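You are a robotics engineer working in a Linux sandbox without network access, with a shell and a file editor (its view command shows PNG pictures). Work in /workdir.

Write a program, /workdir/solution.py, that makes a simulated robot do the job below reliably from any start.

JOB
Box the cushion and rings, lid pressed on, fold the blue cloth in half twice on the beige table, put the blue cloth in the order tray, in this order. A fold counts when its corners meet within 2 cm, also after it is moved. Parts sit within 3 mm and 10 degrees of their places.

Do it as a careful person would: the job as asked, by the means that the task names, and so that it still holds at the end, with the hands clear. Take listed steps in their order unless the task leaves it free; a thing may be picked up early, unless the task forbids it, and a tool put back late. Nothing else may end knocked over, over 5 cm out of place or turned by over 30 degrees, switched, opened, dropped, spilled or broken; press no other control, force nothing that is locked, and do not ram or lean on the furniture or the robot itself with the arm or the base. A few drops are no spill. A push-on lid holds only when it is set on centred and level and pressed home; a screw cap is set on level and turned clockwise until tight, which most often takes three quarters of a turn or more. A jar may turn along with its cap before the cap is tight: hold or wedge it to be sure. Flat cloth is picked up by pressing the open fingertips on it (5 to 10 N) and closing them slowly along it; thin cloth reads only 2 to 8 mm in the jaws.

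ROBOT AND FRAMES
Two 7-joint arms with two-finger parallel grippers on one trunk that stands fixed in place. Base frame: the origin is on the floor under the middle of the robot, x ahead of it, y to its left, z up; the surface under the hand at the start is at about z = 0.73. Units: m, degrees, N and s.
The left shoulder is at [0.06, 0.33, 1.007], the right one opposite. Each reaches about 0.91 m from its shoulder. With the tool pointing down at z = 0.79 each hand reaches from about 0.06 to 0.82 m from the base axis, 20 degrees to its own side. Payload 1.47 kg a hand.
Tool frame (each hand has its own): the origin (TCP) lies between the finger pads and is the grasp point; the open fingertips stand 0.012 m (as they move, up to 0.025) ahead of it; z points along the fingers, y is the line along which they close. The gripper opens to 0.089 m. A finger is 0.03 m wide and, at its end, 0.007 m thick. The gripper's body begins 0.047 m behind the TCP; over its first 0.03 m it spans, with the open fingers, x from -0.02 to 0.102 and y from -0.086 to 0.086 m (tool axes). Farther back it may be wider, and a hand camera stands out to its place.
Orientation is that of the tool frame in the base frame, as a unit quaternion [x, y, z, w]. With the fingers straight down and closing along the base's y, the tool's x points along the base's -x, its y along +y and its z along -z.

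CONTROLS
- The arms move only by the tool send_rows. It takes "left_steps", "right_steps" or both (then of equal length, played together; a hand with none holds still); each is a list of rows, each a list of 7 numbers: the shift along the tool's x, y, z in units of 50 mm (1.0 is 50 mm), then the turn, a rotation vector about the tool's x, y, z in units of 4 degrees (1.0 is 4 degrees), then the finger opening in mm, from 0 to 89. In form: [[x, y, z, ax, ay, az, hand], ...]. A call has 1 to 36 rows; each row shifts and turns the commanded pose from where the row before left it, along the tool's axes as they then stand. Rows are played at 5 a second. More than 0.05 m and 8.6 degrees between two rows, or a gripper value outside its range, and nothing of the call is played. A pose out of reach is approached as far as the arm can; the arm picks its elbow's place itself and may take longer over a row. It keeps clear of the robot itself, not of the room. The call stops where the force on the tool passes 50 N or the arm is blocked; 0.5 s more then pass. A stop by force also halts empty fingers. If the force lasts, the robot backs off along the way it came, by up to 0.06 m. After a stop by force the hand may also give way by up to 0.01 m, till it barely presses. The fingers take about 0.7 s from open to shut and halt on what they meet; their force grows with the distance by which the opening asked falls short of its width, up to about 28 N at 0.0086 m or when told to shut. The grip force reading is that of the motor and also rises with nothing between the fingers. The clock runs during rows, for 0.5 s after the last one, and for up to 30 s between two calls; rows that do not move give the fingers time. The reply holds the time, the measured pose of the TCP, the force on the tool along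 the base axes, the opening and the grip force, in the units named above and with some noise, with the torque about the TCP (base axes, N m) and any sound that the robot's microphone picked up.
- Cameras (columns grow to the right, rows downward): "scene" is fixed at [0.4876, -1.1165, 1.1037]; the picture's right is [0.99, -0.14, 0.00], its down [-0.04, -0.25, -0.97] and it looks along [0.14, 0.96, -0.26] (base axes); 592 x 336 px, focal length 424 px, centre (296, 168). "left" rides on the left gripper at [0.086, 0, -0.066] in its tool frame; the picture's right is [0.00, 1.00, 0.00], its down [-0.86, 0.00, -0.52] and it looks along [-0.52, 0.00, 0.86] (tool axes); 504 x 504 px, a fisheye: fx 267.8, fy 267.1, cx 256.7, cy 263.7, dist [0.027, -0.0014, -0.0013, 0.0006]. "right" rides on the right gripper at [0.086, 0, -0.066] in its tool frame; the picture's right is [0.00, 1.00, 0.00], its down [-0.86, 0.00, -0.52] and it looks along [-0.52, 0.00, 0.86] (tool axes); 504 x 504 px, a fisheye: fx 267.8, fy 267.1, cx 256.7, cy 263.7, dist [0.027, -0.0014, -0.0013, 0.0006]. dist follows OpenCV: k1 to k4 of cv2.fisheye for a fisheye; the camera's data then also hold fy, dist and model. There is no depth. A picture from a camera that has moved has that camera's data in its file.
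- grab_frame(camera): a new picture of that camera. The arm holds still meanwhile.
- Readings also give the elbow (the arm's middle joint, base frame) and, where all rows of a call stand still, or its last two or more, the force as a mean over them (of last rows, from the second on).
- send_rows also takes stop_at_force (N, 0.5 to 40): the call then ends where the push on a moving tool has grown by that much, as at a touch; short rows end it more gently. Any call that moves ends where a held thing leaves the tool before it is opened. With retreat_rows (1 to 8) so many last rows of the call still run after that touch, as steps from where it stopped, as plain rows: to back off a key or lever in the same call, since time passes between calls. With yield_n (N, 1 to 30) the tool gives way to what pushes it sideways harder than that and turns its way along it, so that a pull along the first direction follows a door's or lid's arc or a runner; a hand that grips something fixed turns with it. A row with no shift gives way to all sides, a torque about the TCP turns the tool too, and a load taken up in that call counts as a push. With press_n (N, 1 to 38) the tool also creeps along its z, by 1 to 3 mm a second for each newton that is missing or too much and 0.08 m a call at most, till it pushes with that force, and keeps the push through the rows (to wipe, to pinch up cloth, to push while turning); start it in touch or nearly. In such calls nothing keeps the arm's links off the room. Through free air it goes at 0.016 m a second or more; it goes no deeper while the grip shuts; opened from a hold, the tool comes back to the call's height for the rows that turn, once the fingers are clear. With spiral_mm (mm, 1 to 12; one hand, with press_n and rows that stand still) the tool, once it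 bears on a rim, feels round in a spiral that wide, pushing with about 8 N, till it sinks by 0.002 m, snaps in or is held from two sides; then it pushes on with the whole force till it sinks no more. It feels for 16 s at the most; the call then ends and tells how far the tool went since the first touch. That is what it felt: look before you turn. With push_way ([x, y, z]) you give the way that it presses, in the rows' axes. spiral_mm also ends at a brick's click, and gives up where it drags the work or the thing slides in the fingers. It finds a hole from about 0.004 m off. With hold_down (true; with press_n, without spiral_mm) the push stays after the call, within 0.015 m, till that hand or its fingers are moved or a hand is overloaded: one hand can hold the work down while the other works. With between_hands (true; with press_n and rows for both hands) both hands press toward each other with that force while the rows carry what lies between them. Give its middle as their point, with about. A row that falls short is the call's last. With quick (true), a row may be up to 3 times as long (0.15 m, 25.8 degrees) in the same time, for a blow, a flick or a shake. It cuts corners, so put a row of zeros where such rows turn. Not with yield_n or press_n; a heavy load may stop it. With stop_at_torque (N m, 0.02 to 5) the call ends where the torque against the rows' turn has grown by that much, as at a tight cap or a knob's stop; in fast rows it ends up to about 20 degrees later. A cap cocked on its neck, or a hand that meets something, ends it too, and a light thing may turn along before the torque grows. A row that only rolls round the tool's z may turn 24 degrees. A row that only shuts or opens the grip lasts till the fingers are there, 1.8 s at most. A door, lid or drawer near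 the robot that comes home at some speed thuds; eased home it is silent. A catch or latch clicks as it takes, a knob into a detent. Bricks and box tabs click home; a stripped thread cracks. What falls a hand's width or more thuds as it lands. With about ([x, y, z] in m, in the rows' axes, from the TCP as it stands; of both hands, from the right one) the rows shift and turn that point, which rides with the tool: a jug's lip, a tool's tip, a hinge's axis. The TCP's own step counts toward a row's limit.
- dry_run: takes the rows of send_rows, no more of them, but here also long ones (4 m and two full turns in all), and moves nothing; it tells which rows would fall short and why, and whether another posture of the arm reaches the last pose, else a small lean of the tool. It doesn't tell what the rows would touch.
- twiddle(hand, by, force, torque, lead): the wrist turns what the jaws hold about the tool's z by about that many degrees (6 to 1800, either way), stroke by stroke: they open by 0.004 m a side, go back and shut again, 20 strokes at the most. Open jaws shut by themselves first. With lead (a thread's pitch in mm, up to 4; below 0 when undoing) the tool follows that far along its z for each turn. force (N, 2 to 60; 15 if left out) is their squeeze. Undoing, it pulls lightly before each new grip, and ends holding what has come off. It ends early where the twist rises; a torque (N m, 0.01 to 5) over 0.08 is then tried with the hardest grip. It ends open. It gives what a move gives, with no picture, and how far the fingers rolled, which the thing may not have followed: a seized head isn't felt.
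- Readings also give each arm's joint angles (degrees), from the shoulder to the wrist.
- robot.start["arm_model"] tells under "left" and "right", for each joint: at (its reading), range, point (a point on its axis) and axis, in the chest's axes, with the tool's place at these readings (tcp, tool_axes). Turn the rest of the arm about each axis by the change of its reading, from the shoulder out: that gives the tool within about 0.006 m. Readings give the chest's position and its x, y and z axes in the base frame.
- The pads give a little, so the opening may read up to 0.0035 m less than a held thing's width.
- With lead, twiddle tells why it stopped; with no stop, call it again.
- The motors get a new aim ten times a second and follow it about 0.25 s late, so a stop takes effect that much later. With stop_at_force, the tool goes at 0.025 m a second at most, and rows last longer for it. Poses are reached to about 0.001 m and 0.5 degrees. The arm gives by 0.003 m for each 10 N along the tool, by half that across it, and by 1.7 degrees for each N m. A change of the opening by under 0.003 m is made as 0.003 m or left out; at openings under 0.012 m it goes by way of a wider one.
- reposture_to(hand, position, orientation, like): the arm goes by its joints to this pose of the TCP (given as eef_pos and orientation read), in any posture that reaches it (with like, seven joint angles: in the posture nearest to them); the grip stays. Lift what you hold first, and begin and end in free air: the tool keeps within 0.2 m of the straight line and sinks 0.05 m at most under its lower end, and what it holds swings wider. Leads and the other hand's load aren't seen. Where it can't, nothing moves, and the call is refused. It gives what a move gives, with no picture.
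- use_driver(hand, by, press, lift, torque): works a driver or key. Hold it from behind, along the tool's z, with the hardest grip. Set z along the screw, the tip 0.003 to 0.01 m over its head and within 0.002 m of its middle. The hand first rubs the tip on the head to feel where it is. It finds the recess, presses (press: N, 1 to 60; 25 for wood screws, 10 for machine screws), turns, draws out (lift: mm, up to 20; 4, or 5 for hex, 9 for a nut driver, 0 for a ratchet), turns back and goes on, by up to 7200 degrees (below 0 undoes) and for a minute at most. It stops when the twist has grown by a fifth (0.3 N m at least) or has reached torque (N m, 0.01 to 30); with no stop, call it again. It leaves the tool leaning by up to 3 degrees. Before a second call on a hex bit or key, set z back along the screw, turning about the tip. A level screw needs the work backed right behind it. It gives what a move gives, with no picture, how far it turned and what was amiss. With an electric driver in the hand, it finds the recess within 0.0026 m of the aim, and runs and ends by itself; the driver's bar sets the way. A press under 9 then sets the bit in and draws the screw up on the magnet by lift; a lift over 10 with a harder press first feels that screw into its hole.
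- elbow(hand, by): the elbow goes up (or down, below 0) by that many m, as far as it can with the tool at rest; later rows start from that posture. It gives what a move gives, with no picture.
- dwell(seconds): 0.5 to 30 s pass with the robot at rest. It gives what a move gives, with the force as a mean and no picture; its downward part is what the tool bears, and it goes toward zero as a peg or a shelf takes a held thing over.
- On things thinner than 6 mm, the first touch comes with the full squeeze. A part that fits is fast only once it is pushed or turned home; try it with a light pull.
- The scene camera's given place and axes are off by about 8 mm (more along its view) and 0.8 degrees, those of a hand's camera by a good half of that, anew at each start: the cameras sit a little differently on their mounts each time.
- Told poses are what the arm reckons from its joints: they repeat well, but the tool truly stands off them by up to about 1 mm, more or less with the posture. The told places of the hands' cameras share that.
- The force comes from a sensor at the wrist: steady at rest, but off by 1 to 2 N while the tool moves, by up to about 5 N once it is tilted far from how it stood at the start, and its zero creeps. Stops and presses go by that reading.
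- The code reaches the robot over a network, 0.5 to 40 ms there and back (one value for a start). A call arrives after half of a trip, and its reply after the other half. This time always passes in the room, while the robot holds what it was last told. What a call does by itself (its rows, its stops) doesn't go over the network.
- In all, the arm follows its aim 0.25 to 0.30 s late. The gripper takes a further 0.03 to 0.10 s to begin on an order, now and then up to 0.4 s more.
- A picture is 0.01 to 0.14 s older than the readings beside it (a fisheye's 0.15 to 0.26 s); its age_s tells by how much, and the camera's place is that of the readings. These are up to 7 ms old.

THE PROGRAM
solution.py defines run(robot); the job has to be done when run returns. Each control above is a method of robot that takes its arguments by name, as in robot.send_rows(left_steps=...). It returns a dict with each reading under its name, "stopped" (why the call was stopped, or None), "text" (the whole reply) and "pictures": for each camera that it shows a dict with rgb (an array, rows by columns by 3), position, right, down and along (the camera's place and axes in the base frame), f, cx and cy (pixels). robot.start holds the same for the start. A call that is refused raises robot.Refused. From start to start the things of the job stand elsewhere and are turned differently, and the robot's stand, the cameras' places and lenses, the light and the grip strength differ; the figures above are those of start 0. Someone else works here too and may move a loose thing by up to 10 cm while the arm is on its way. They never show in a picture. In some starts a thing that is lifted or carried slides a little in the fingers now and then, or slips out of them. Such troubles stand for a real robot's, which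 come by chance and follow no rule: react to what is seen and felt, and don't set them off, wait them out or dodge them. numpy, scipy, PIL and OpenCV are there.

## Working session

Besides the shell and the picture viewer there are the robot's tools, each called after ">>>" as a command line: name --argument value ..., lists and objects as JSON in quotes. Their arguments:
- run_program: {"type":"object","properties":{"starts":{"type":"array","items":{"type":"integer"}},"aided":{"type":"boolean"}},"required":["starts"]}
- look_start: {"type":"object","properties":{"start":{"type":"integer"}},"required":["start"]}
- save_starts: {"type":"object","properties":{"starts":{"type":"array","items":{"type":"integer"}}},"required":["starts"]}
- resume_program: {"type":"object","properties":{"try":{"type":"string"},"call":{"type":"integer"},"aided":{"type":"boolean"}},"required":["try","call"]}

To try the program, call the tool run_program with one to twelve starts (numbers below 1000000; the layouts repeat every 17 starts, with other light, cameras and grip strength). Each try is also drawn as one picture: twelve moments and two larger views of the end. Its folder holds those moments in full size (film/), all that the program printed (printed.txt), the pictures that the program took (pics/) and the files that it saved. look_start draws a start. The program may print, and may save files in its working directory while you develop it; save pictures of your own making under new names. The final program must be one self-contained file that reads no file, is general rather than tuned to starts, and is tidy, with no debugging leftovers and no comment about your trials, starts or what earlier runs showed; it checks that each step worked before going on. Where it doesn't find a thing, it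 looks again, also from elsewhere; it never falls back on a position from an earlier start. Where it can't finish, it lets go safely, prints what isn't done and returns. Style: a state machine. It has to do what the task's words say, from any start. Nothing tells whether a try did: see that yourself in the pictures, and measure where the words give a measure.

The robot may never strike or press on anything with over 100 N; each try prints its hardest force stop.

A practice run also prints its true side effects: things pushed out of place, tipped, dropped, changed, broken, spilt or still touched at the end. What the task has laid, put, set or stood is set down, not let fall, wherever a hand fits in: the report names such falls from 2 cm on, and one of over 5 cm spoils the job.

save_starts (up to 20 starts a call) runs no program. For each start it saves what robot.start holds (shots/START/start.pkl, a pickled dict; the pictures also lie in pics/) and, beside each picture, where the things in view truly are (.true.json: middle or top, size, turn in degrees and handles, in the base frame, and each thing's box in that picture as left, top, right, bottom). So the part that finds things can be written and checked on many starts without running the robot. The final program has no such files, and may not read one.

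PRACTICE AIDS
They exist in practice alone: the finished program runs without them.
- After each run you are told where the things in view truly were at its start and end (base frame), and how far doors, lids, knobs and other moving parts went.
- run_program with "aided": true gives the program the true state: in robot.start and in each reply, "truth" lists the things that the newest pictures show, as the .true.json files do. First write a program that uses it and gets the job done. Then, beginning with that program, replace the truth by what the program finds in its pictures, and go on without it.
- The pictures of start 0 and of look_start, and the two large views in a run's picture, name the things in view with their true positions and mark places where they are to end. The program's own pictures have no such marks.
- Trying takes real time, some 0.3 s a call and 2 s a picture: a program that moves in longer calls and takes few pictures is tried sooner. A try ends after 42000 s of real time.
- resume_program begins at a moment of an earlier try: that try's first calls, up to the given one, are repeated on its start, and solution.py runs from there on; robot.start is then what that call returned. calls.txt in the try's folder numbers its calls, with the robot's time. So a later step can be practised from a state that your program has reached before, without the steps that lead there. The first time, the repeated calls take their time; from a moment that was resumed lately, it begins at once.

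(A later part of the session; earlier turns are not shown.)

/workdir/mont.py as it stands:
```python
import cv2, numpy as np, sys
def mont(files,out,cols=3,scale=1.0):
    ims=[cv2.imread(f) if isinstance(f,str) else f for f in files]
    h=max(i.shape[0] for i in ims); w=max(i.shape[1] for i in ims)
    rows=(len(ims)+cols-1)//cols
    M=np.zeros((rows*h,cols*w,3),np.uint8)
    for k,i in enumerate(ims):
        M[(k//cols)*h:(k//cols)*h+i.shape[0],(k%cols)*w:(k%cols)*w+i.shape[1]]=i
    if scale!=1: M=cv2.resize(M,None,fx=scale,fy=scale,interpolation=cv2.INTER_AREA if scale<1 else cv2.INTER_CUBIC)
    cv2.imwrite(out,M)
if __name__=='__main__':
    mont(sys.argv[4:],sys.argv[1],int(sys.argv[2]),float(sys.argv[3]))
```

```bash
cd /workdir && cat dev/folding.py
```

```text
# --------------------------------------------------------------------------
# Spreading, folding and delivering the cloth
# --------------------------------------------------------------------------

def leaning(hand, tips, yaw, way, most, farthest):
    """The pose with the shut fingertips at a point, leaning one way only as far as the reach needs."""
    for degrees in range(0, most + 1, 2):
        pose = tilted(tips, yaw, way, degrees)
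        if in_reach(hand, pose, farthest):
            return pose
    return None


def slanted(pose, way, degrees):
    """A pose turned about its shut fingertips, so that the fingers slant more towards a heading."""
    turned = Pose(pose.p, pose.yaw, pose.lean + np.radians(degrees) * np.cross(-UP, at(direction(way), 0)))
    return turned.shifted(tip_reach(0) * (pose.R - turned.R)[:, 2])


def tilted(tips, yaw, way, degrees):
    """The pose with the shut fingertips at a point and the fingers slanting towards a heading."""
    return slanted(Pose(tips + tip_reach(0) * UP, yaw), way, degrees)


def reaching(hand, tips, yaw):
    outward = heading(np.asarray(tips)[:2] - SHOULDER[hand])
    pose = leaning(hand, tips, yaw, outward, 70, 0.615)
    if pose is None:
        raise Trouble(f"the {hand} hand cannot reach its place")
    return pose


def pinching(hand, tips, yaw):
    """Like reaching, but with both fingertips at one height wherever that can be done."""
    outward = heading(np.asarray(tips)[:2] - SHOULDER[hand])
    return leaning(hand, tips, yaw, nearest_angle(yaw, outward, 180), 20, 0.63) or reaching(hand, tips, yaw)


def spaced(poses):
    """The hands' poses, with the left hand leaning outward where the wrists would be too near each other."""
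    if len(poses) == 1:
        return poses
    across = (poses["right"].p - poses["left"].p)[:2]
    return {**poses, "left": slanted(poses["left"], heading(across),
                                     np.interp(np.linalg.norm(across), [0.11, 0.17], [16, 0]))}


def cant(opening, thickness):
    """The slant at which one fingertip stands on cloth of this thickness and the other on the table."""
    return np.degrees(np.arcsin(thickness / (max(opening, 13) / 1000 + 0.007)))


def curve(*points):
    """A dozen points along the Bezier curve with these four control points."""
    u = np.linspace(0, 1, 13)[1:, None]
    return np.hstack([(1 - u) ** 3, 3 * u * (1 - u) ** 2, 3 * u ** 2 * (1 - u), u ** 3]) @ np.array(points)


class Grip:
    """A place where a hand pinches up a pleat, and the heading of that pleat into the cloth."""

    def __init__(self, xy, inward):
        self.xy, self.inward = np.asarray(xy, float), float(inward)

    @classmethod
    def near(cls, point, inward, inset):
        return cls(point + inset * inward, heading(inward))


class Folding:
    """Both hands' work on the cloth."""

    CLEAR_Z = TABLE_Z + 0.11
    ASIDE = Pose((0.5, 0.37, 1.02), 180)
    SIDE = {"left": 1, "right": -1}
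    LAYER = 0.0027
    PRESSED_LAYER = 0.0013
    FLAP = {1: 0.03, 2: 0.04, 4: 0.05}
    INSET = 0.028
    PLEATS = ((0.03, 40, 10), (0.052, 30, 7), (0.04, 26, 5.5))
    TRAY_TRACK = ((-0.15, 0.05), (-0.02, 0.05), (0.035, 0.016))

    def __init__(self, cell):
        self.cell, self.rig = cell, cell.rig
        self.held = {}
        self.opening = 40
        self.lane = None
        self.outline = None
        self.draws = self.openings = self.turn_outs = self.flips = self.folds = 0
        self.open_way = self.diagonal = None
        self.calibrated = self.smoothed = self.held_far = False

    # ---- looking ----

    def tips(self, hand):
        pose = self.rig.pose(hand)
        return pose.p + tip_reach(0) * pose.R[:, 2]

    def go(self, paths, **options):
        for hand in paths:
            self.rig.lift_elbow(hand)
        if not self.rig.follow(paths, **options):
            raise Trouble(self.rig.reading["stopped"] or "a hand cannot reach its place")

    def withdraw(self, goals, **options):
        """Takes empty hands up and over to these poses."""
        for _ in range(2):
            for hand in goals:
                self.cell.rise(hand)
                self.rig.unwind(hand)
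                self.rig.lift_elbow(hand)
            if self.rig.follow({hand: [goal] for hand, goal in goals.items()}, **options):
                return
        raise Trouble("a hand cannot reach its place")

    def find_tray(self):
        """Finds the tray with the left hand's camera; gives the view that shows it."""
        places = [self.cell.tray.middle] if self.cell.tray else []
        for x, y in places + [(0.45, 0.36), (0.53, 0.40), (0.38, 0.28), (0.55, 0.22)]:
            self.withdraw({"left": reaching("left", (x - 0.02, y - 0.02, 1.01), 180), "right": Cell.PARK["right"]},
                          jaw=60, rest=2)
            view = self.cell.look("left")
            tray = spot_tray(view, Grid(view.p, 0.36, 0.0015))
            if tray:
                self.cell.tray = tray
                return view
        raise Trouble("the tray was not found")

    def observe(self):
        """The cloth's outline, from over the lane, or from over the tray if it lies there."""
        over = self.lane + (0.16, 0)
        for shift in ((0, 0), (0.12, 0), (0, -0.18), (-0.05, 0.1)):
            if not self.held:
                self.withdraw({"left": self.ASIDE})
            self.withdraw({"right": reaching("right", at(over + (-0.02, -0.08) + shift, 1.0), 180)}, rest=2)
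            outline = Outline(self.cell.look(), over)
            if not self.held and (not outline.found or self.cell.tray.distance(outline.centre) < 0):
                outline = Outline(self.find_tray(), self.cell.tray.middle)
            if outline.found:
                return outline
        raise Trouble("the cloth was not found")

    def sight(self, corners, z):
        """Takes each hand's camera over a corner, given as a guess and its outward heading, and finds it."""
        poses = {hand: reaching(hand, at(xy - 0.055 * direction(outward), TABLE_Z + 0.07),
                                nearest_angle(outward + 180, mid_yaw(hand, xy)))
                 for hand, (xy, outward) in corners.items()}
        self.withdraw(poses, jaw=20, rest=2)
        views = {hand: self.cell.look(hand) for hand in corners}
        found = {hand: close_corner(views[hand], *corners[hand], z) for hand in corners}
        if any(xy is None for xy in found.values()):
            raise Trouble("a corner of the cloth does not show clearly")
        return found

    def calibrate(self, corner, outward):
        """Finds the left camera's mounting error by looking at a flat corner from all round."""
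        views, sightings, z = [], [], TABLE_Z + 0.003
        for yaw, height in ((90, 0.07), (150, 0.13), (210, 0.07), (270, 0.07), (270, 0.13)):
            self.go({"left": [reaching("left", at(corner + 0.05 * direction(yaw), TABLE_Z + height), yaw)]}, jaw=20, rest=2)
            view = self.cell.look("left")
            found = close_corner(view, corner, outward, z)
            if found is not None:
                views.append(view)
                sightings.append(found)
        if len(views) < 4:
            raise Trouble("the left camera could not be calibrated")
        self.cell.mounts["left"], self.calibrated = mount_from_point(views, sightings, z), True

    # ---- handling ----

    def wrist_yaw(self, hand, grip, turn):
        """Of the two yaws that fit a grip, the one that leaves the wrist more room for a turn."""
        middle = mid_yaw(hand, grip.xy)
        yaws = [nearest_angle(grip.inward + side, middle) for side in (0, 180)]
        return min(yaws, key=lambda yaw: max(abs(yaw - middle), abs(yaw + turn - middle)))

    def stroke(self, jaws, ways, force, thickness=0.0):
        """Takes the jaws through these openings with the fingertips pressed down.

        Where a hand has a way, one finger goes that way and the other stays, on cloth of this thickness.
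        """
        rows = {}
        for hand, way in ways.items():
            start, first, poses = self.rig.pose(hand), self.rig.jaw[hand], []
            for jaw in jaws:
                pose = start.shifted((tip_reach(first / 1000) - tip_reach(jaw / 1000)) * start.R[:, 2])
                if way is not None:
                    pose = slanted(pose, way, cant(jaw, thickness) - cant(first, thickness))
                    pose = pose.shifted(abs(jaw - first) / 2000 * at(direction(way), 0))
                poses.append(pose)
            rows[hand] = [[*row[:6], jaw] for row, jaw in zip(self.rig.rows(hand, poses), jaws)]
        self.rig.send(rows, press_n=force)

    def touch(self, poses, force):
        """Lowers the fingertips to these poses, or till they touch, and presses."""
        for hand, pose in poses.items():
            sink = tip_reach(0) - tip_reach(self.rig.jaw[hand] / 1000)
            self.rig.move(hand, pose.shifted(-sink * UP), step=0.012, stop_at_force=0.6 * force)
        self.rig.press(poses, force, 3)

    def pinch(self, places, yaws, opening, force=10, sweep=None, thickness=0.0):
        """Presses the open fingertips evenly down and draws them together, or sweeps one towards the other."""
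        rig, self.opening = self.rig, opening
        above = spaced({hand: reaching(hand, at(xy, self.CLEAR_Z), yaws[hand]) for hand, xy in places.items()})
        down = spaced({hand: slanted(pinching(hand, at(xy, TABLE_Z + 0.001), yaws[hand]), sweep or 0,
                                     cant(opening, thickness)) for hand, xy in places.items()})
        self.go({hand: [above[hand], down[hand].shifted(0.03 * UP)] for hand in places}, jaw=opening)
        self.touch(down, force)
        if sweep is None:
            rig.press(places, force, 4, yield_n=1)
        self.stroke([*np.linspace(opening, 13, round((opening - 13) / 4) + 1)[1:], 0, 0],
                    dict.fromkeys(places, sweep), force, thickness)
        self.held.update(dict.fromkeys(places, 0.0))
        self.go({hand: [rig.pose(hand).shifted(0.015 * UP)] for hand in places}, step=0.008, rest=1)
        self.check_holds()

    def take_edge(self, points, way, layers):
        """Pins the cloth a flap's width inside these points of an edge, and pushes the flap up against the pin."""
        flap, yaws = self.FLAP[layers], self.square_yaws(dict.fromkeys(points, way))
        opening = flap + 0.01
        self.pinch({hand: xy + (flap - opening / 2) * direction(way) for hand, xy in points.items()},
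                   yaws, 1000 * opening, 12, way, layers * self.PRESSED_LAYER)

    def level(self, xy):
        """Whether both fingertips find one surface here, clear of the board's edge and the tray's rim."""
        return abs(self.cell.tray.distance(xy)) > 0.035 and abs(self.cell.board.distance(xy)) > 0.028

    def take_pleats(self, grips, turns, opening=40, force=10):
        yaws = {hand: self.wrist_yaw(hand, grip, turns[hand]) for hand, grip in grips.items()}
        self.pinch({hand: grip.xy for hand, grip in grips.items()}, yaws, opening, force)
        self.held.update({hand: yaws[hand] - grip.inward for hand, grip in grips.items()})

    def check_holds(self):
        if not all(self.rig.width(hand) > 0.0015 for hand in self.held):
            raise Trouble("the cloth is not between the fingers")

    def let_go(self, hands):
        """Lowers the pleats to the table and strokes them open."""
        rig = self.rig
        for hand in hands:
            rig.move(hand, rig.pose(hand).shifted((TABLE_Z - 0.004 - self.tips(hand)[2]) * UP),
                     step=0.005, stop_at_force=2.5)
            rig.move(hand, rig.pose(hand).shifted(0.002 * UP))
        rig.set_jaws(hands, 13)
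        self.stroke(np.linspace(13, min(self.opening + 12, 70), 8)[1:], dict.fromkeys(hands), 5)
        for hand in hands:
            del self.held[hand]
        self.lift_off(hands)

    def yaws_for(self, inwards):
        """The yaws at which the held pleats point these ways, as far as the wrists turn."""
        yaws = {}
        for hand, inward in inwards.items():
            now, middle = self.rig.pose(hand).yaw, mid_yaw(hand, self.lane + (0.2, 0))
            yaws[hand] = np.clip(nearest_angle(inward + self.held[hand], now), middle - 150, middle + 150)
        return yaws

    def stance(self, middle, z, span, across, yaws):
        """Both hands' poses at the ends of a level line, or the one hand's at its middle."""
        return {hand: reaching(hand, at(middle + self.SIDE[hand] * span / 2 * direction(across), z), yaw)
                for hand, yaw in yaws.items()}

    def play(self, stances, **options):
        self.go({hand: [spaced(stance)[hand] for stance in stances] for hand in stances[0]}, **options)

    def hang(self, middle, length, yaws):
        """Lifts the cloth clear of the table and takes it to a place; gives the hands' span."""
        tips = [self.tips(hand)[:2] for hand in sorted(yaws)]
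        start, line = np.mean(tips, axis=0), tips[0] - tips[-1]
        span, across = np.linalg.norm(line), nearest_angle(heading(line), 90)
        now = {hand: self.rig.pose(hand).yaw for hand in yaws}
        self.play([self.stance(start + share * (middle - start),
                               TABLE_Z + np.interp(share, [0, 0.5], [0.4 * length, length + 0.045]),
                               span, across + share * (90 - across),
                               {hand: now[hand] + share * (yaws[hand] - now[hand]) for hand in yaws})
                   for share in np.linspace(0, 1, 7)], step=0.035, rest=3)
        self.check_holds()
        return span

    def stretch(self, middle, span, yaws):
        """Draws the hands apart till the cloth between them is taut; gives their span."""
        z = self.tips("left")[2]

        def tension():
            return (self.rig.force("right") - self.rig.force("left"))[1] / 2

        for _ in range(12):
            before, span = tension(), span + 0.01
            self.play([self.stance(middle, z, span, 90, yaws)], rest=3)
            self.check_holds()
            if tension() > before + 0.4:
                break
        return span - 0.005

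    def lay(self, end, way, length, inwards):
        """Hangs the cloth up over the lane and trails it down, the hands moving one way to an end."""
        yaws, ahead, run = self.yaws_for(inwards), direction(way), length + 0.09
        self.smoothed = False
        over = np.maximum(end - run * ahead, (self.lane[0] + 0.1, -1))
        span = self.hang(over, length, yaws)
        if len(yaws) == 2:
            span = self.stretch(over, span, yaws)
        track = ((run, length + 0.045), (run, length + 0.015), (run - 0.07, length - 0.025), (0.025, 0.018), (0, 0.014))
        self.play([self.stance(end - to_go * ahead, TABLE_Z + height, span, 90, yaws) for to_go, height in track],
                  step=0.028)
        self.check_holds()

    def faces_out(self, grips):
        """Whether the cloth, held by these corners, has to be trailed away from the robot."""
< truncated lines 312-384 >
...t the left hand cannot take back into the lane with the right hand."""
        inside = self.outline.inside
        places = inside[np.argsort(np.linalg.norm(inside - self.outline.centre + (0.02, 0), axis=1))]
        place = next((xy for xy in places if self.level(xy)), places[0])
        self.take_pleats({"right": Grip(place, 0)}, {"right": 0}, 50)
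        yaw = self.rig.pose("right").yaw
        self.go({"right": [reaching("right", at(xy, TABLE_Z + height), yaw)
                           for xy, height in ((place, 0.2), (self.lane + (0.2, 0), 0.2), (self.lane + (0.1, 0), 0.03))]},
                step=0.03)
        self.let_go(["right"])
        return "size up"

    def neighbour(self, outline, held):
        """A grip on a corner next to the held one: a clean one, or else the blunt apex of a triangle."""
        corner = plainest(corner for corner in outline.corners if 0.245 < np.linalg.norm(corner.p - held) < 0.31
                          and max(leg.way @ unit(held - corner.p) for leg in corner.legs) > 0.95)
        if corner:
            return Grip.near(corner.p, corner.inward, 0.028)
        apex = outline.rim[outline.rim[:, 0] > outline.rim[:, 0].max() - 0.008].mean(0)
        if outline.farthest(held)[0] < held[0] + 0.14 < apex[0] and 0.22 < np.linalg.norm(apex - held) < 0.31:
            return Grip.near(apex, outline.inward(apex), 0.024)
        return None

    def open_out(self):
        """With one corner in the left hand, takes a neighbouring corner, or brings one to light.

        Cloth that does not reach a diagonal's length is not held by a corner, but its tail is one.
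        """
        if not self.held:
            return "size up"
        outline, held = self.observe(), self.tips("left")[:2]
        self.check_holds()
        tail, grip = outline.farthest(held), self.neighbour(outline, held)
        self.openings += 1
        if self.openings > 3 or np.linalg.norm(tail - held) < self.diagonal - 0.02 * (self.openings > 1):
            self.open_way = max(heading(tail - held), -35)
            self.let_go(["left"])
            return "size up"
        if grip:
            self.spread({"right": grip})
            return "size up"
        ring = outline.rim[np.abs(np.linalg.norm(outline.rim - tail, axis=1) - 0.095) < 0.002]
        grips = (Grip.near(point, outline.inward(point, 0.03), 0.02) for point in ring)
        grip = max(grips, key=lambda grip: np.linalg.norm(grip.xy - held) + self.level(grip.xy))
        turn = nearest_angle(90 - heading(held - grip.xy), 0)
        self.take_pleats({"right": grip}, {"right": turn})
        self.lay(self.lane + (0.02, -0.03), 180, 0.24, {"left": -75, "right": grip.inward + turn})
        self.let_go(["right"])
        return "open"

    def free_right_hand(self):
        """After a miss of the right hand alone, the left one keeps its corner."""
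        if self.rig.width("left") < 0.0015 or self.tips("left")[2] > TABLE_Z + 0.03:
            self.free_hands()
        elif "right" in self.held:
            self.let_go(["right"])

    def turn_out(self):
        """Spreads the cloth anew by the two corners of a side that lies straight."""
        def awkward(grips):
            """Grows with the hands' lean, with a cloth laid away from the robot, and with crossed arms."""
            leans = [np.linalg.norm(pinching(hand, at(grip.xy, TABLE_Z), grip.inward).lean) for hand, grip in grips.items()]
            return sum(leans) + 0.15 * self.faces_out(grips) + 5 * max(0, grips["right"].xy[1] - grips["left"].xy[1])

        choices = [{hand: Grip.near(corner.p, corner.inward, 0.028) for hand, corner in zip(hands, hem)}
                   for hem in self.outline.hems() for hands in (("right", "left"), ("left", "right"))]
        choices = [grips for grips in choices if all(self.level(grip.xy) for grip in grips.values())]
        self.turn_outs += 1
        if not choices or self.turn_outs % 4 == 0:
            return "draw out"
        self.spread(min(choices, key=awkward))
        return "size up"

    def square_yaws(self, ways):
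        """Yaws at which the jaws close along these headings, with the cameras clear of each other."""
        return {hand: nearest_angle(way + 90, 180 + 45 * self.SIDE[hand] if len(ways) == 2
                                    else self.rig.pose(hand).yaw, 180) for hand, way in ways.items()}

    def lift_off(self, hands):
        """Raises the fingers from the cloth, moving the jaws to shed a hem that clings to a tip."""
        rig = self.rig
        starts = {hand: rig.pose(hand) for hand in hands}
        rig.follow({hand: [start.shifted(0.025 * UP)] for hand, start in starts.items()}, step=0.013)
        rig.send({hand: [[0, 0, 0, 0, 0, 0, max(13, abs(rig.jaw[hand] - 40))]] * 3 for hand in hands})
        self.go({hand: [start.shifted(0.05 * UP)] for hand, start in starts.items()})

    def iron(self, ends, ways, length=0.076, slant=5):
        """Pins the cloth with one finger while the other skims its top layer out to an edge."""
        rig, yaws = self.rig, self.square_yaws(ways)
        down = spaced({hand: tilted(at(end - (length + 0.002) * direction(ways[hand]), TABLE_Z + 0.001),
                                    yaws[hand], ways[hand], slant) for hand, end in ends.items()})
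        self.go({hand: [rig.pose(hand).at_height(pose.p[2] + 0.05), pose.shifted(0.05 * UP)]
                 for hand, pose in down.items()}, jaw=13, step=0.03)
        self.touch(down, 4)
        self.stroke(np.linspace(13, 13 + 1000 * length, 11)[1:], ways, 4)
        self.lift_off(ends)

    def pat(self, places):
        """Presses the shut fingertips down at these places, to flatten a crease."""
        down = spaced({hand: reaching(hand, at(xy, TABLE_Z), self.rig.pose(hand).yaw) for hand, xy in places.items()})
        self.go({hand: [pose.shifted(0.04 * UP)] for hand, pose in down.items()}, jaw=0)
        self.touch(down, 12)
        self.lift_off(places)

    def slide(self, start, yaw, turn, goal):
        """Presses the left hand's open fingers on the cloth, and so turns and slides it on the table."""
        def pose(xy, share):
            return pinching("left", at(xy, TABLE_Z + 0.001), yaw + share * turn)

        self.withdraw({"left": reaching("left", at(start, self.CLEAR_Z), yaw), "right": Cell.PARK["right"]}, jaw=89)
        self.go({"left": [pose(start, 0).shifted(0.02 * UP)]})
        self.touch({"left": pose(start, 0)}, 8)
        pressed = self.rig.pose("left").p[2] - pose(start, 0).p[2]
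        path = [pose((goal[0], start[1]), 0.7), pose(goal, 1)]
        self.go({"left": [step.shifted(pressed * UP) for step in path]}, step=0.01, turn=4, rest=1, press_n=8)
        self.lift_off(["left"])

    def drop(self):
        """Opens the jaws and rises, for pleats that are held just over the table."""
        rig, hands = self.rig, list(self.held)
        rig.set_jaws(hands, 13)
        rig.set_jaws(hands, 36, 3)
        self.held.clear()
        self.go({hand: [rig.pose(hand).shifted(0.045 * UP)] for hand in hands}, step=0.02)

    def check_layers(self, hand, way):
        """Makes sure that no layer lies on the table behind the edge that this hand has lifted."""
        along = np.outer(np.linspace(-0.03, 0.04, 15), direction(self.rig.pose(hand).yaw))
        points = np.insert(self.tips(hand)[:2] - 0.026 * direction(way) + along, 2, TABLE_Z + 0.004, axis=1)
        view = self.cell.look(hand)
        if view.sample(cloth_pixels(view), view.project(points[None])).mean() > 0.25:
            raise Trouble("a layer stayed behind")

    def put_back(self, edge, way, layers):
        """Lays an edge down where it was taken from, and strokes it flat."""
        self.go({hand: [self.rig.pose(hand).shifted(at(xy + self.FLAP[layers] * direction(way), TABLE_Z + 0.018) - self.tips(hand))]
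                 for hand, xy in edge.items()}, step=0.015)
        self.drop()
        self.iron(edge, dict.fromkeys(edge, way + 180))

    def fold(self, starts, ends, layers, allowance):
        """Takes an edge beside these corners, carries it over on to the opposite corners and strokes it flat.

        It is laid an allowance off them, for the way that the layers shift in the later steps.
        """
        way, z = heading(sum(ends[hand] - starts[hand] for hand in starts)), TABLE_Z + layers * self.LAYER
        ahead, inward = direction(way), {hand: direction(way + 90 * self.SIDE[hand]) for hand in starts}
        edge = {hand: xy + self.INSET * inward[hand] for hand, xy in starts.items()}
        yaws = self.square_yaws(dict.fromkeys(starts, way))

        def stance(hand, share, height):
            goal = ends[hand] + allowance + self.INSET * inward[hand]
            tips = at(edge[hand] + share * (goal - edge[hand]) + (1 - 2 * share) * self.FLAP[layers] * ahead, TABLE_Z + height)
            return slanted(reaching(hand, tips, yaws[hand]), way + 180, share * 12)

        def carry(*track):
            self.play([{hand: stance(hand, *point) for hand in starts} for point in track], step=0.018, rest=2)
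            self.check_holds()

        try:
            self.take_edge(edge, way, layers)
            carry((0.12, 0.05), (0.3, 0.09))
            self.check_layers("right", way)
        except Trouble:
            if self.held:
                self.put_back(edge, way, layers)
            raise
        for track in (((0.5, 0.112), (0.72, 0.093)), ((0.9, 0.052), (1, 0.028)), ((0.97, 0.07), (1, 0.028))):
            carry(*track)
            seen = {hand: close_corner(self.cell.look(hand), ends[hand], way - 45 * self.SIDE[hand], z)
                    for hand in starts}
            shifts = {hand: xy - ends[hand] for hand, xy in seen.items() if xy is not None}
            ends.update({hand: seen[hand] for hand in shifts})
            if track[-1][0] == 1 and all(shift @ ahead < 0.004 for shift in shifts.values()):
                break
        carry((1, z - TABLE_Z + 0.012))
        self.drop()
        self.iron({hand: xy + allowance + self.INSET * inward[hand] for hand, xy in ends.items()},
                  dict.fromkeys(ends, way))
        self.pat({hand: xy + 0.016 * inward[hand] - 0.013 * ahead for hand, xy in ends.items()})

    def smooth(self):
        """Strokes all four corners out."""
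        quad, self.smoothed = Quad(self.outline), True
        for pair in ({"left": quad.corner(2), "right": quad.corner(1)}, {"left": quad.corner(3), "right": quad.corner(0)}):
            self.withdraw({hand: reaching(hand, at(xy - 0.04 * direction(outward), self.CLEAR_Z), 180 + 45 * self.SIDE[hand])
                           for hand, (xy, outward) in pair.items()}, jaw=13)
            self.iron({hand: xy for hand, (xy, _) in pair.items()}, {hand: outward for hand, (_, outward) in pair.items()}, slant=2)
        return "size up"

    def turn_over(self):
        """Turns the cloth over by the edge that was held last, so that what is tucked under comes to lie on top."""
        quad, self.flips = Quad(self.outline), self.flips + 1
        left, right = quad.corners[[2, 1] if self.held_far else [3, 0]]
        way, end = (180, 0.045) if self.held_far else (0, 0.285)
        points = {}
        for hand, corner, other in (("left", left, right), ("right", right, left)):
            blunt = np.linalg.norm(self.outline.rim - corner, axis=1).min()
            points[hand] = corner + (self.INSET + 1.4 * blunt) * unit(other - corner)
        self.take_edge(points, nearest_angle(heading(left - right) + 90, way, 180), 1)
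        self.lay(self.lane + (end, 0), way, 0.265, {"left": 270, "right": 90})
        self.held_far = not self.held_far
        ends = {hand: self.tips(hand)[:2] + 0.036 * direction(way) + (0, 0.015 * self.SIDE[hand]) for hand in self.held}
        self.drop()
        self.iron(ends, dict.fromkeys(ends, way))
        return "size up"

    def first_fold(self):
        """Folds the far half of the cloth on to the near half."""
        quad, z = Quad(self.outline), TABLE_Z + 0.003
        if not self.calibrated:
            self.calibrate(*quad.corner(2))
        starts = self.sight({"left": quad.corner(2), "right": quad.corner(1)}, z)
        self.fold(starts, {"left": quad.corners[3], "right": quad.corners[0]}, 1, (-0.005, 0.004))
        self.folds, self.flips, self.open_way = 1, 0, 225
        return "size up"

    def turn_strip(self):
        """Turns the strip to point away from the robot, with its open side to the right."""
        quad = Quad(self.outline)
        along = heading(quad.middles[2] - quad.middles[0])
        goal = self.lane + (0.16, np.clip(-self.lane[1], -0.05, 0.05))
        self.slide(quad.corners.mean(0), along + 90, 180 - along, goal)
        return "size up"

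    def second_fold(self):
        """Folds the far half of the strip on to the near half."""
        quad, z = Quad(self.outline), TABLE_Z + 0.006
        end, start = (self.sight({"right": quad.corner(k)}, z)["right"] for k in (0, 1))
        self.withdraw({hand: reaching(hand, at(quad.middles[1] + (0, 0.1 * side), self.CLEAR_Z), 180 + 90 * side)
                       for hand, side in self.SIDE.items()})
        self.fold({"left": quad.corners[2], "right": start}, {"left": quad.corners[3], "right": end}, 2, (0.007, -0.003))
        self.folds = 2
        return "size up"

    def deliver(self):
        """Takes all layers at the middle of the last crease, and draws the cloth low over the tray's rim."""
        quad, flap = Quad(self.outline), self.FLAP[4]
        edge, outward = quad.middles[1], heading(quad.corners[2] - quad.corners[1]) - 90
        self.find_tray()
        tray = self.cell.tray
        way = nearest_angle(tray.yaw, 90, 90)
        ahead, start = direction(way), edge - flap * direction(outward)
        gate = tray.middle - 0.19 * ahead
        self.withdraw({"left": reaching("left", at(start, self.CLEAR_Z), outward + 90)})
        self.take_edge({"left": edge}, outward + 180, 4)
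        track = curve(start, start + 0.03 * direction(outward), gate - 0.07 * ahead, gate)
        path = [reaching("left", at(xy, TABLE_Z + 0.018), yaw + 90)
                for xy, yaw in zip(track, np.linspace(outward, way, len(track)))]
        path += [reaching("left", at(tray.middle + along * ahead, TABLE_Z + height), way + 90)
                 for along, height in self.TRAY_TRACK]
        self.go({"left": path}, step=0.018, rest=1)
        self.check_holds()
        end = self.tips("left")[:2] + flap * ahead
        self.drop()
        self.open_way = way + 225
        self.iron({"left": end}, {"left": way})
        return "inspect"

    def inspect(self):
        self.outline = Outline(self.find_tray(), self.cell.tray.middle)
        if not self.outline.found or self.cell.tray.distance(self.outline.rim).max() > -0.002 \
                or not Quad(self.outline).measures(0.153, 0.153, 0.025, 0.02):
            self.folds, self.draws = 0, 1
            raise Trouble("the cloth does not lie folded in the tray")
        return "done"
```

```bash
cd /workdir && sed -n 310,386p dev/folding.py; cat dev/job.py dev/full.py dev/q28.py dev/qlib.py dev/mlib.py
```

```text
    def faces_out(self, grips):
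        """Whether the cloth, held by these corners, has to be trailed away from the robot."""
        left = grips["left"].xy if "left" in grips else self.tips("left")[:2]
        return bool(direction(grips["right"].inward - 90) @ (left - grips["right"].xy) > 0)

    def spread(self, grips):
        """Hangs the cloth by two neighbouring corners and trails it out flat."""
        outward = self.faces_out(grips)
        inwards = {"left": -135, "right": 135} if outward else {"left": -45, "right": 45}
        self.take_pleats(grips, {hand: nearest_angle(inwards[hand] - grip.inward, 0) for hand, grip in grips.items()})
        self.lay(self.lane + (0.31 if outward else 0.02, 0), 0 if outward else 180, 0.275, inwards)
        self.let_go(["left", "right"])
        self.held_far = outward

    def free_hands(self):
        """Lays down whatever the hands still hold."""
        if self.held:
            self.let_go(list(self.held))

    # ---- states ----

    def find_lane(self):
        """Finds the near end of the free lane between the tray and the board."""
        cell = self.cell
        self.find_tray()
        left, right = cell.tray.corners[:, 1].min(), cell.board.corners[:, 1].max()
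        self.lane = np.array([max(cell.table.corner[0] + 0.08, 0.33), min((left + right) / 2, left - 0.18)])
        return "size up"

    def size_up(self):
        """Checks what the last step made of the cloth, and chooses the next."""
        self.outline = self.observe()
        quad = Quad(self.outline)
        if self.folds == 2 and quad.measures(0.157, 0.157, 0.02):
            return "deliver"
        if self.folds == 1 and quad.measures(0.31, 0.155, 0.025):
            return "second fold"
        if self.folds == 1 and quad.measures(0.155, 0.31, 0.025):
            return "turn strip"
        if self.folds:
            self.folds, self.draws = 0, 1
            return "draw out"
        leeway = 0.012 + 0.002 * min(self.flips, 3)
        if quad.measures(0.309, 0.309, leeway + 0.001, leeway):
            return "first fold"
        if self.outline.cover > 0.85 and quad.measures(0.305, 0.305, 0.04, 0.06):
            return "turn over" if self.smoothed else "smooth"
        return "turn out" if self.outline.cover > 0.62 and self.outline.hems() else "draw out"

    def draw_out(self):
        """Hangs the cloth by a corner and trails it out along its diagonal.

        Each time the pinch is another: a light one further inside takes only the top layer of a pile.
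        """
        outline, tips = self.outline, self.outline.rim[::3]
        inset, opening, force = self.PLEATS[self.draws % len(self.PLEATS)]
        way = self.open_way
        if way is None:
            corner = plainest(outline.corners) if outline.cover > 0.55 else None
            way = heading((corner.p if corner else SHOULDER["left"]) - outline.centre)
        grips = (Grip.near(tip, outline.inward(tip), inset) for tip in tips[np.argsort(-tips @ direction(way))])
        grip = next((grip for grip in grips
                     if self.level(grip.xy) and np.linalg.norm(grip.xy - SHOULDER["left"]) < 0.74), None)
        if grip is None:
            return "fetch"
        self.openings, self.draws = 0, self.draws + 1
        self.withdraw({"right": Cell.PARK["right"]})
        self.take_pleats({"left": grip}, {"left": nearest_angle(-40, grip.inward) - grip.inward}, opening, force)
        self.open_way = None
        self.lay(self.lane + (0.01, 0.13), 140, 0.415 - inset, {"left": -40})
        self.diagonal = 0.365 - inset
        return "open"

    def fetch(self):
        """Drags cloth that the left hand cannot take back into the lane with the right hand."""
        inside = self.outline.inside
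        places = inside[np.argsort(np.linalg.norm(inside - self.outline.centre + (0.02, 0), axis=1))]


# --------------------------------------------------------------------------
# The state machine
# --------------------------------------------------------------------------

class State:
    """A step, how often it may be begun, and what frees the hands and follows when it fails."""

    def __init__(self, step, tries, recover, after_trouble=None):
        self.step, self.tries, self.recover, self.after_trouble = step, tries, recover, after_trouble


class Job:
    def __init__(self, robot):
        self.robot, self.cell = robot, Cell(robot)
        self.boxing, self.folding = boxing, folding = Boxing(self.cell), Folding(self.cell)
        self.states = {
            "survey": State(boxing.survey, 3, boxing.free_hand),
            "set box": State(boxing.set_box, 8, boxing.free_hand),
            "calibrate": State(boxing.calibrate, 4, boxing.free_hand),
            "cushion": State(boxing.put_cushion, 8, boxing.free_hand),
            "ring": State(boxing.put_ring, 18, boxing.free_hand),
            "lid": State(boxing.put_lid, 8, boxing.free_hand),
            "press": State(boxing.press_lid, 6, boxing.free_hand),
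            "lane": State(folding.find_lane, 3, folding.free_hands),
            "size up": State(folding.size_up, 150, folding.free_hands),
            "draw out": State(folding.draw_out, 30, folding.free_hands, "size up"),
            "fetch": State(folding.fetch, 5, folding.free_hands, "size up"),
            "open": State(folding.open_out, 120, folding.free_right_hand),
            "turn out": State(folding.turn_out, 14, folding.free_hands, "size up"),
            "smooth": State(folding.smooth, 14, folding.free_hands, "size up"),
            "turn over": State(folding.turn_over, 14, folding.free_hands, "size up"),
            "first fold": State(folding.first_fold, 14, folding.free_hands, "size up"),
            "turn strip": State(folding.turn_strip, 14, folding.free_hands, "size up"),
            "second fold": State(folding.second_fold, 14, folding.free_hands, "size up"),
            "deliver": State(folding.deliver, 14, folding.free_hands, "size up"),
            "inspect": State(folding.inspect, 8, folding.free_hands, "size up"),
        }

    def attempt(self, step):
        """Runs a step; gives what it returns, or None if it failed."""
        try:
            return step()
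        except (Trouble, self.robot.Refused) as trouble:
            print(f"  trouble: {trouble}")
            return None

    def run(self, name="survey"):
        while name != "done" and self.states[name].tries:
            state = self.states[name]
            state.tries -= 1
            print(name)
            following = self.attempt(state.step)
            if following is None:
                self.attempt(state.recover)
            name = following or state.after_trouble or name
        self.attempt(self.folding.free_hands)
        self.attempt(lambda: self.folding.withdraw(Cell.PARK))
        print("done" if name == "done" else f"not done: the step '{name}' and all that follows it")


def run(robot):
    Job(robot).run()
def capped(job,minutes):
    def wrap(st):
        f=st.step
        def g():
            if time.time()-T0>60*minutes:
                for s in job.states.values(): s.tries=0
                raise Trouble('time cap')
            return f()
        st.step=g
    for st in job.states.values(): wrap(st)
def shots(F,h,k,tag,views):
    xy,out=k; LAST['quiet']=True
    for i,(off,z) in enumerate(views):
        LAST['state']=tag+str(i)
        try:
            F.withdraw({h:reaching(h,at(xy+off*direction(out),TABLE_Z+z),nearest_angle(out+180,mid_yaw(h,xy)))},jaw=0,rest=2)
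            close_corner(F.cell.look(h),xy,out,TABLE_Z+0.006)
        except Trouble as e: print('shot',e)
    LAST['state']=''; LAST['quiet']=False
def gaps(F):
    C=truth(F.rig); D=np.linalg.norm((C[:,None]-C[None])[...,:2],axis=2)
    return np.sort(D,1)[:,1].max(),D.max()
def extras(job):
    F=job.folding; su=job.states['size up'].step; ins=job.states['inspect'].step
    def size_up():
        n=su(); Q=Quad(F.outline)
        if n=='second fold':
            for k in (0,1): shots(F,'right',Q.corner(k),'strip',[(-0.01,0.11)])
            if gaps(F)[0]>0.022: print('  trouble: TRUTH strip'); F.folds=0; F.outline=F.observe(); return 'draw out'
            F.outline=F.observe()
        if n=='deliver' and F.open_way==225:
            shots(F,'right',Q.corner(0),'square',[(-0.055,0.07),(-0.01,0.11),(0.02,0.18)])
            F.outline=F.observe()
            if gaps(F)[1]>0.021: print('  trouble: TRUTH square'); F.folds=0; return 'draw out'
        return n
    def inspect():
        try: r=ins()
        finally:
            if F.outline.found:
                Q=Quad(F.outline); shots(F,'left',Q.corner(np.argmax(Q.corners@direction(F.open_way))),'tray',[(-0.055,0.07),(-0.04,0.13)])
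        if gaps(F)[1]>0.0205: F.folds=0; raise Trouble('TRUTH tray')
        return r
    job.states['size up'].step=size_up; job.states['inspect'].step=inspect
def run(robot):
    sys.stdout=open('log.txt','w',1)
    job=Job(robot); extras(job); capped(job,75)
    try: job.run()
    finally: finish()
def run(robot):
    job=restore(robot); F=job.folding; rig=F.rig; h='left'
    for k,v in VAR.get('set',{}).items(): setattr(F,k,v)
    try:
        F.outline=F.observe(); LAST['order']=VAR.get('order'); top(F,0.13)
        for n in ('check_holds','iron'):
            def w(n=n,f=getattr(F,n)):
                def g(*a,**k):
                    handpic(F,h,n); return f(*a,**k)
                setattr(F,n,g)
            w()
        F.deliver(); LAST['state']='deliver'; handpic(F,h,'dropped')
        try: F.inspect()
        except Trouble as e: print(e)
        top(F,0.13); Q=Quad(F.outline); xy,out=Q.corner(np.argmax(Q.corners@direction(F.open_way)))
        for off,z in ((-0.1,0.055),):
            F.withdraw({h:reaching(h,at(xy+off*direction(out),TABLE_Z+0.08),nearest_angle(out+180,mid_yaw(h,xy)))},jaw=20)
            F.go({h:[reaching(h,at(xy+off*direction(out),TABLE_Z+z),nearest_angle(out+180,mid_yaw(h,xy)))]},rest=2); cam(F,h)
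    except Trouble as e: print('TROUBLE',e)
    finally: sheet(); finish()
def scene(F): truth(F.rig); SH.append(cv2.resize(TOP['scene'][60:210,190:362,::-1],(390,340)))
def cam(F,h=None):
    if h: F.rig.picture(h)
    SH.append(cv2.resize(SPY['pics'][-1][2]['rgb'][110:420,80:435,::-1],(390,340)))
def top(F,half=0.195):
    _,h,pic=SPY['pics'][-1][:3]; v=View(pic,F.cell.mounts[h],F.cell.table); g=Grid(F.outline.centre,half,half/195); SH.append(g.warp(v,v.rgb,0.733)[365:25:-1,::-1,::-1].copy()[:340,:390])
def label(t): cv2.putText(SH[-1],str(t),(5,22),0,0.7,(0,255,255),2)
def sheet():
    while len(SH)%4 or not SH: SH.append(np.zeros((340,390,3),np.uint8))
    cv2.imwrite('sheet.png',np.vstack([np.hstack(SH[i:i+4]) for i in range(0,len(SH),4)]))
LAST['quiet']=True
def close(F,pair,z):
    try: F.sight(pair,z)
    except Trouble as e: print(e)
    for c in CLOSE[-len(pair):]:
        im=c['pic']['rgb'][130:400,100:410,::-1]; SH.append(cv2.convertScaleAbs(cv2.resize(im,(390,340)),alpha=150/im.mean())); label(c['hand'])
def handpic(F,h,t):
    F.rig.picture(h); im=SPY['pics'][-1][2]['rgb'][190:460,100:410,::-1]; SH.append(cv2.convertScaleAbs(cv2.resize(im,(390,340)),alpha=130/im.mean())); label(t)
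def tippic(F,h,t,w=200,hh=170):
    F.rig.picture(h); im=SPY['pics'][-1][2]['rgb'][400-hh:400,257-w//2:257+w//2,::-1]
    SH.append(cv2.convertScaleAbs(cv2.resize(im,(390,340),interpolation=cv2.INTER_CUBIC),alpha=140/im.mean())); label(t)
def note(F,h,t):
    rig=F.rig; p=rig.pose(h); w=rig.width(h); M=p.R.T@np.array(rig.reading[h+'_moment']); f=p.R.T@rig.force(h)
    tip=p.p+tip_reach(w)*p.R[:,2]
    print(f"       {t} w{w*1000:.1f} G{rig.squeeze(h):.0f} z{(tip[2]-TABLE_Z)*1000:.1f} cant{np.degrees(np.arcsin(p.R[2,1])):.1f} Fy{f[1]:.1f} Fz{f[2]:.1f} arm{-M[0]/min(f[2],-1)*1000:.0f}")
def stepstroke(F,h,jaws,way,force,thickness):
    rig=F.rig; start,first,poses=rig.pose(h),rig.jaw[h],[]
    for jaw in jaws:
        pose=start.shifted((tip_reach(first/1000)-tip_reach(jaw/1000))*start.R[:,2])
        if way is not None:
            pose=slanted(pose,way,cant(jaw,thickness)-cant(first,thickness)).shifted(abs(jaw-first)/2000*at(direction(way),0))
        poses.append(pose)
    rig.send({h:[[*row[:6],jaw] for row,jaw in zip(rig.rows(h,poses),jaws)]},press_n=force,hold_down=True)
def offs(F,t):
    C=truth(F.rig); o=LAST['order']; d=[','.join(map(str,mm(C[k]-C[o[0]]))) for k in o[1:]]
    print('       '+t,*d,'L1',mm(C[o[0]]-LAST['T0'][o[0]])[:2],'XY',mm(max(np.linalg.norm((a-b)[:2]) for a in C for b in C)),'3D',mm(max(np.linalg.norm(a-b) for a in C for b in C)))
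def strip_corners(F):
    T=truth(F.rig); o=np.argsort(T[:,1]); r=sorted(o[:2],key=lambda i:T[i,2]); LAST['order']=[r[0],r[1]]+sorted(o[2:],key=lambda i:(i-r[0])%2); LAST['T0']=T
    return {'right':T[o[:2],:2].mean(0),'left':T[o[2:],:2].mean(0)}
def nudge(F,h,edge,outward,by=12,force=4,span=40,thick=0.006,floor=0.0,level=True,pics=True):
    rig=F.rig; xy=edge+(0.002-span/2000)*direction(outward); yaw=nearest_angle(outward+90,mid_yaw(h,xy),180)
    down=slanted(pinching(h,at(xy,TABLE_Z+floor+0.001),yaw),outward+180,cant(span,thick))
    F.withdraw({h:down.at_height(Cell.TRAVEL_Z)},jaw=span); F.go({h:[down.shifted(0.025*UP)]})
    F.touch({h:down},force); note(F,h,'touch')
    if level: rig.press([h],force,4,yield_n=1); note(F,h,'level')
    if pics: tippic(F,h,'down',260,220)
    F.stroke(np.linspace(span,span-by,round(by/4)+1)[1:],{h:outward},force,-thick); note(F,h,'closed'); rec(rig,'nudging')
    if pics: tippic(F,h,'closed',260,220)
    F.go({h:[rig.pose(h).shifted(0.04*UP)]},step=0.013); rec(rig,'nudged')
```

```bash
cd /workdir && ls runs 2>/dev/null | tail -5; ls -d */ | head -20; cat sh2.sh; cat dev/spyc.py
```

```text
107_start92
108_start92
109_start92
110_start92
111_start92
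__pycache__/
dev/
pics/
runs/
shots/
start0/
v/
#!/bin/bash
cd /workdir; date; F=""; for n in "$@"; do tail -q -n +3 runs/${n}_start*/log.txt | cut -c8-130; F="$F $(ls runs/${n}_*/sheet.png)"; done; rm -f v/a.png; python3 mont.py v/a.png 1 ${S:-0.75} $F
TOP={'n':0,'im':None}; SH=[]; LAST={'state':'','ey':0,'order':None}
mm=lambda v:(np.asarray(v)*1000).round().astype(int).tolist()
def cloth_of(r):
    t=thing(r,'blue cloth'); return t[0] if t else None
def truth(rig):
    if not rig.robot.start.get('truth'): return None
    fr=rig.robot.grab_frame(camera='scene'); TOP['scene']=fr['pictures']['scene']['rgb']; t=cloth_of(fr); return np.array(t['own_corners']) if t else None
def tpx(q): return (int((q[1]-TOP['c'][1])*1000+260),int((q[0]-TOP['c'][0])*1000+240))
def tsave(): cv2.imwrite(f"top{TOP['n']:02d}.png",TOP['im'])
def _obs(s,rig,o,*a):
    _,cam,pic=SPY['pics'][-1][:3]
    v=View(pic,s.cell.mounts[cam],s.cell.table)
    TOP['c']=c=s.lane+(0.16,0) if cam=='right' else s.cell.tray.middle; g=Grid(c,0.26,0.001)
    im=g.warp(v,v.rgb,0.732)[20:500,:,::-1].copy(); TOP['im']=im; TOP['n']+=1
    if not o.found: tsave(); return 'not found'
    t=cloth_of(rig.frame); m=f'top{TOP["n"]} cover {o.cover:.2f}'; Q=Quad(o)
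    if t:
        C=np.array(t['own_corners'])
        for i,q in enumerate(C): cv2.circle(im,tpx(q),2,(0,0,255),-1); cv2.putText(im,str(i),(tpx(q)[0]+4,tpx(q)[1]),0,0.6,(0,255,255),2)
        if Q.flaw<0.03: m+=f" true {mm(np.linalg.norm(C-np.roll(C,1,0),axis=1))}"
    if Q.flaw<0.03: m+=f" quad {mm(Q.sides)} flaw {Q.flaw*1000:.0f}"
    cv2.putText(im,f"{TOP['n']} f{s.folds}",(5,20),0,0.8,(0,255,255),2); tsave()
    return m
spy(Folding,'observe',_obs)
REC=[]
def rec(rig,tag,show=True):
    st=LAST['state']
    if st not in ('first_fold','second_fold','deliver'): return
    C=truth(rig)
    if C is None: return
    if tag=='before' or 'pairs' not in LAST:
        LAST['C0']=C; o=np.argsort(C[:,0])
        if st=='first_fold': LAST['pairs']=list(zip(sorted(o[:2],key=lambda i:C[i,1]),sorted(o[2:],key=lambda i:C[i,1])))
        elif st=='deliver' and not LAST.get('order'): LAST['order']=list(np.argsort(C[:,2]))
        elif st=='second_fold':
            r=sorted(o[:2],key=lambda i:C[i,2]); LAST['order']=[r[0],r[1]]+sorted(o[2:],key=lambda i:(i-r[0])%2)
        if st!='first_fold': LAST['pairs']=[(LAST['order'][0],k) for k in LAST['order'][1:]]
    P=LAST['pairs']; Rz=turn_z(0 if tag in('before','pinched') else 90-LAST.get('yaw',90)) if st=='deliver' else np.eye(3)
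    m=' '.join(','.join(map(str,mm(Rz@(C[b]-C[a])))) for a,b in P)
    if st!='deliver': m+=' slid '+' '.join(','.join(map(str,mm((C-LAST['C0'])[a,:2]))) for a in sorted({a for a,b in P}))
    if st!='first_fold' and (tag in('ironed','let_go') or st=='deliver'): m+=f" XY {mm(max(np.linalg.norm((a-b)[:2]) for a in C for b in C))} 3D {mm(max(np.linalg.norm(a-b) for a in C for b in C))}"
    REC.append(dict(t=rig.reading['time'],state=st,tag=tag,C=C,pairs=P,tips={h:rig.pose(h).p+0.025*rig.pose(h).R[:,2] for h in SHOULDER}))
    if show: print(f"{rig.reading['time']:6.1f}   {st[:6]} {tag:8} {m}")
def _state(n):
    f=getattr(Folding,n)
    def g(self):
        LAST['state']=n; LAST['ey']=0
        try: return f(self)
        finally:
            LAST['state']=''
            if LAST['ey']>self.cell.tray.middle[1]+0.08: print(f"   elbow y up to {LAST['ey']:.3f}")
    setattr(Folding,n,g)
for _n in ('size_up','draw_out','open_out','turn_out','smooth','turn_over','first_fold','turn_strip','second_fold','deliver'):
    if hasattr(Folding,_n): _state(_n)
_snd=Rig.send
def snd(self,rows,**o):
    r=_snd(self,rows,**o); LAST['ey']=max(LAST['ey'],self.reading['left_elbow'][1]); return r
Rig.send=snd
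_pinch=Folding.pinch
def pinch(self,places,yaws,*a,**k):
    for h,xy in places.items():
        d=direction(yaws[h]+90)*0.02; cv2.line(TOP['im'],tpx(xy-d),tpx(xy+d),(0,255,0),2); cv2.putText(TOP['im'],h[0],tpx(xy+0.012),0,0.6,(0,255,0),2)
    tsave(); rec(self.rig,'before',LAST['state']=='deliver')
    try:
        _pinch(self,places,yaws,*a,**k); rec(self.rig,'pinched',LAST['state']!='first_fold')
    finally: print(f"{self.rig.reading['time']:6.1f} pinch",*[f"{h[0]} {self.rig.width(h)*1000:.1f}mm {self.rig.squeeze(h):.0f}N" for h in places],*([] if LAST['state'] in ('first_fold','second_fold','deliver') else [f"{h[0]}@{mm(places[h])} lean {np.degrees(np.linalg.norm(self.rig.pose(h).lean)):.0f} cant {np.degrees(self.rig.pose(h).R[2,1]):.0f}" for h in places]))
Folding.pinch=pinch
_iron=Folding.iron
def iron(self,*a,**k):
    _iron(self,*a,**k); rec(self.rig,'ironed')
Folding.iron=iron
_pat=Folding.pat
def pat(self,*a,**k):
    _pat(self,*a,**k); rec(self.rig,'ironed')
Folding.pat=pat
_sl=Folding.slide
def sl(self,start,yaw,turn,goal):
    def rel(a):
        C=truth(self.rig)
        if C is None: return ''
        P=sorted(((i,j) for i in range(4) for j in range(4) if i!=j and C[i,2]<=C[j,2] and np.linalg.norm(C[i]-C[j])<0.06),key=min)
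        return ' '.join(f'{i}{j}:'+','.join(map(str,mm(turn_z(a)@(C[j]-C[i])))) for i,j in P)
    a=rel(turn); _sl(self,start,yaw,turn,goal); print('       slide',a[:50],'->',rel(0)[:50])
Folding.slide=sl
_lo=Folding.lift_off
def lo(self,*a,**k):
    rec(self.rig,'stroked',LAST.get('verbose')); _lo(self,*a,**k)
Folding.lift_off=lo
_dr=Folding.drop
def dr(self,*a):
    LAST['yaw']=self.rig.pose('left').yaw; rec(self.rig,'landed',False); _dr(self,*a); rec(self.rig,'dropped')
Folding.drop=dr
_lg=Folding.let_go
def lg(self,*a,**k):
    rec(self.rig,'laid'); _lg(self,*a,**k); rec(self.rig,'let_go')
Folding.let_go=lg
_cc=close_corner; CLOSE=[]
def close_corner(view,guess,outward,z):
    r=_cc(view,guess,outward,z); t,h,pic,T,_=SPY['pics'][-1]; c=cloth_of({'truth':T}); C=np.array(c['own_corners']) if c else None
    CLOSE.append(dict(t=t,hand=h,pic=pic,C=C,guess=guess,outward=outward,z=z,r=r,p=view.p,R=view.R,state=LAST['state']))
    if LAST.get('quiet'): return r
    if r is None: print(f'{t:6.1f} sight {h} none')
    elif C is not None: print(f'{t:6.1f} sight {h}',*[','.join(map(str,mm(r-q[:2]))) for q in C[np.argsort(C[:,2])] if np.linalg.norm(r-q[:2])<0.04])
    return r
_cal=Folding.calibrate
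def cal(self,*a):
    LAST['quiet']=True
    try: _cal(self,*a); m=self.cell.mounts['left']; print('left mount',(m[:3]*1000).round(1),np.degrees(m[3:]).round(2))
    finally: LAST['quiet']=False
Folding.calibrate=cal
def _lane(s,rig,r,*a):
    cell=s.cell; t=[x for x in thing(rig.frame,'order tray')]; T=cell.tray
    print('CTX',repr((cell.mounts['right'].tolist(),cell.table.colour.tolist(),cell.table.corner.tolist(),(cell.board.middle.tolist(),*(2*cell.board.half).tolist(),cell.board.yaw))))
    SPY['picsA']=SPY['pics']; SPY['pics']=SPY['pics'][-1:]
    return f"lane {s.lane.round(3)} tray {T.middle.round(3)} {T.half.round(3)} {T.yaw%90:.1f}"+(f" true {t[0].get('top',t[0].get('centre'))} {t[0]['yaw']%90}" if t else '')
spy(Folding,'find_lane',_lane)
_insp=Folding.inspect
def insp(self):
    try:
        LAST['state']='deliver'; rec(self.rig,'final'); LAST['state']=''
        return _insp(self)
    finally: print(f"{self.rig.reading['time']:6.1f} inspect",_obs(self,self.rig,self.outline),f"in tray {self.cell.tray.distance(self.outline.rim).max():.3f}" if self.outline.found else '')
Folding.inspect=insp
def pack(pic,ext):
    return {**pic,'rgb':cv2.imencode(ext,pic['rgb'])[1]} if pic['rgb'].ndim==3 else pic
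def finish():
    print('END',round(time.time()-T0)); sys.stdout=sys.__stdout__; pickle.dump(REC,open('rec.pkl','wb'))
    for n,k in (('spy','pics'),('spya','picsA')): pickle.dump([(t,c,pack(p,'.jpg'),T,R) for t,c,p,T,R in SPY.get(k,[])],open(n+'.pkl','wb'))
    pickle.dump([{**c,'pic':pack(c['pic'],'.png')} for c in CLOSE],open('close.pkl','wb'))
```

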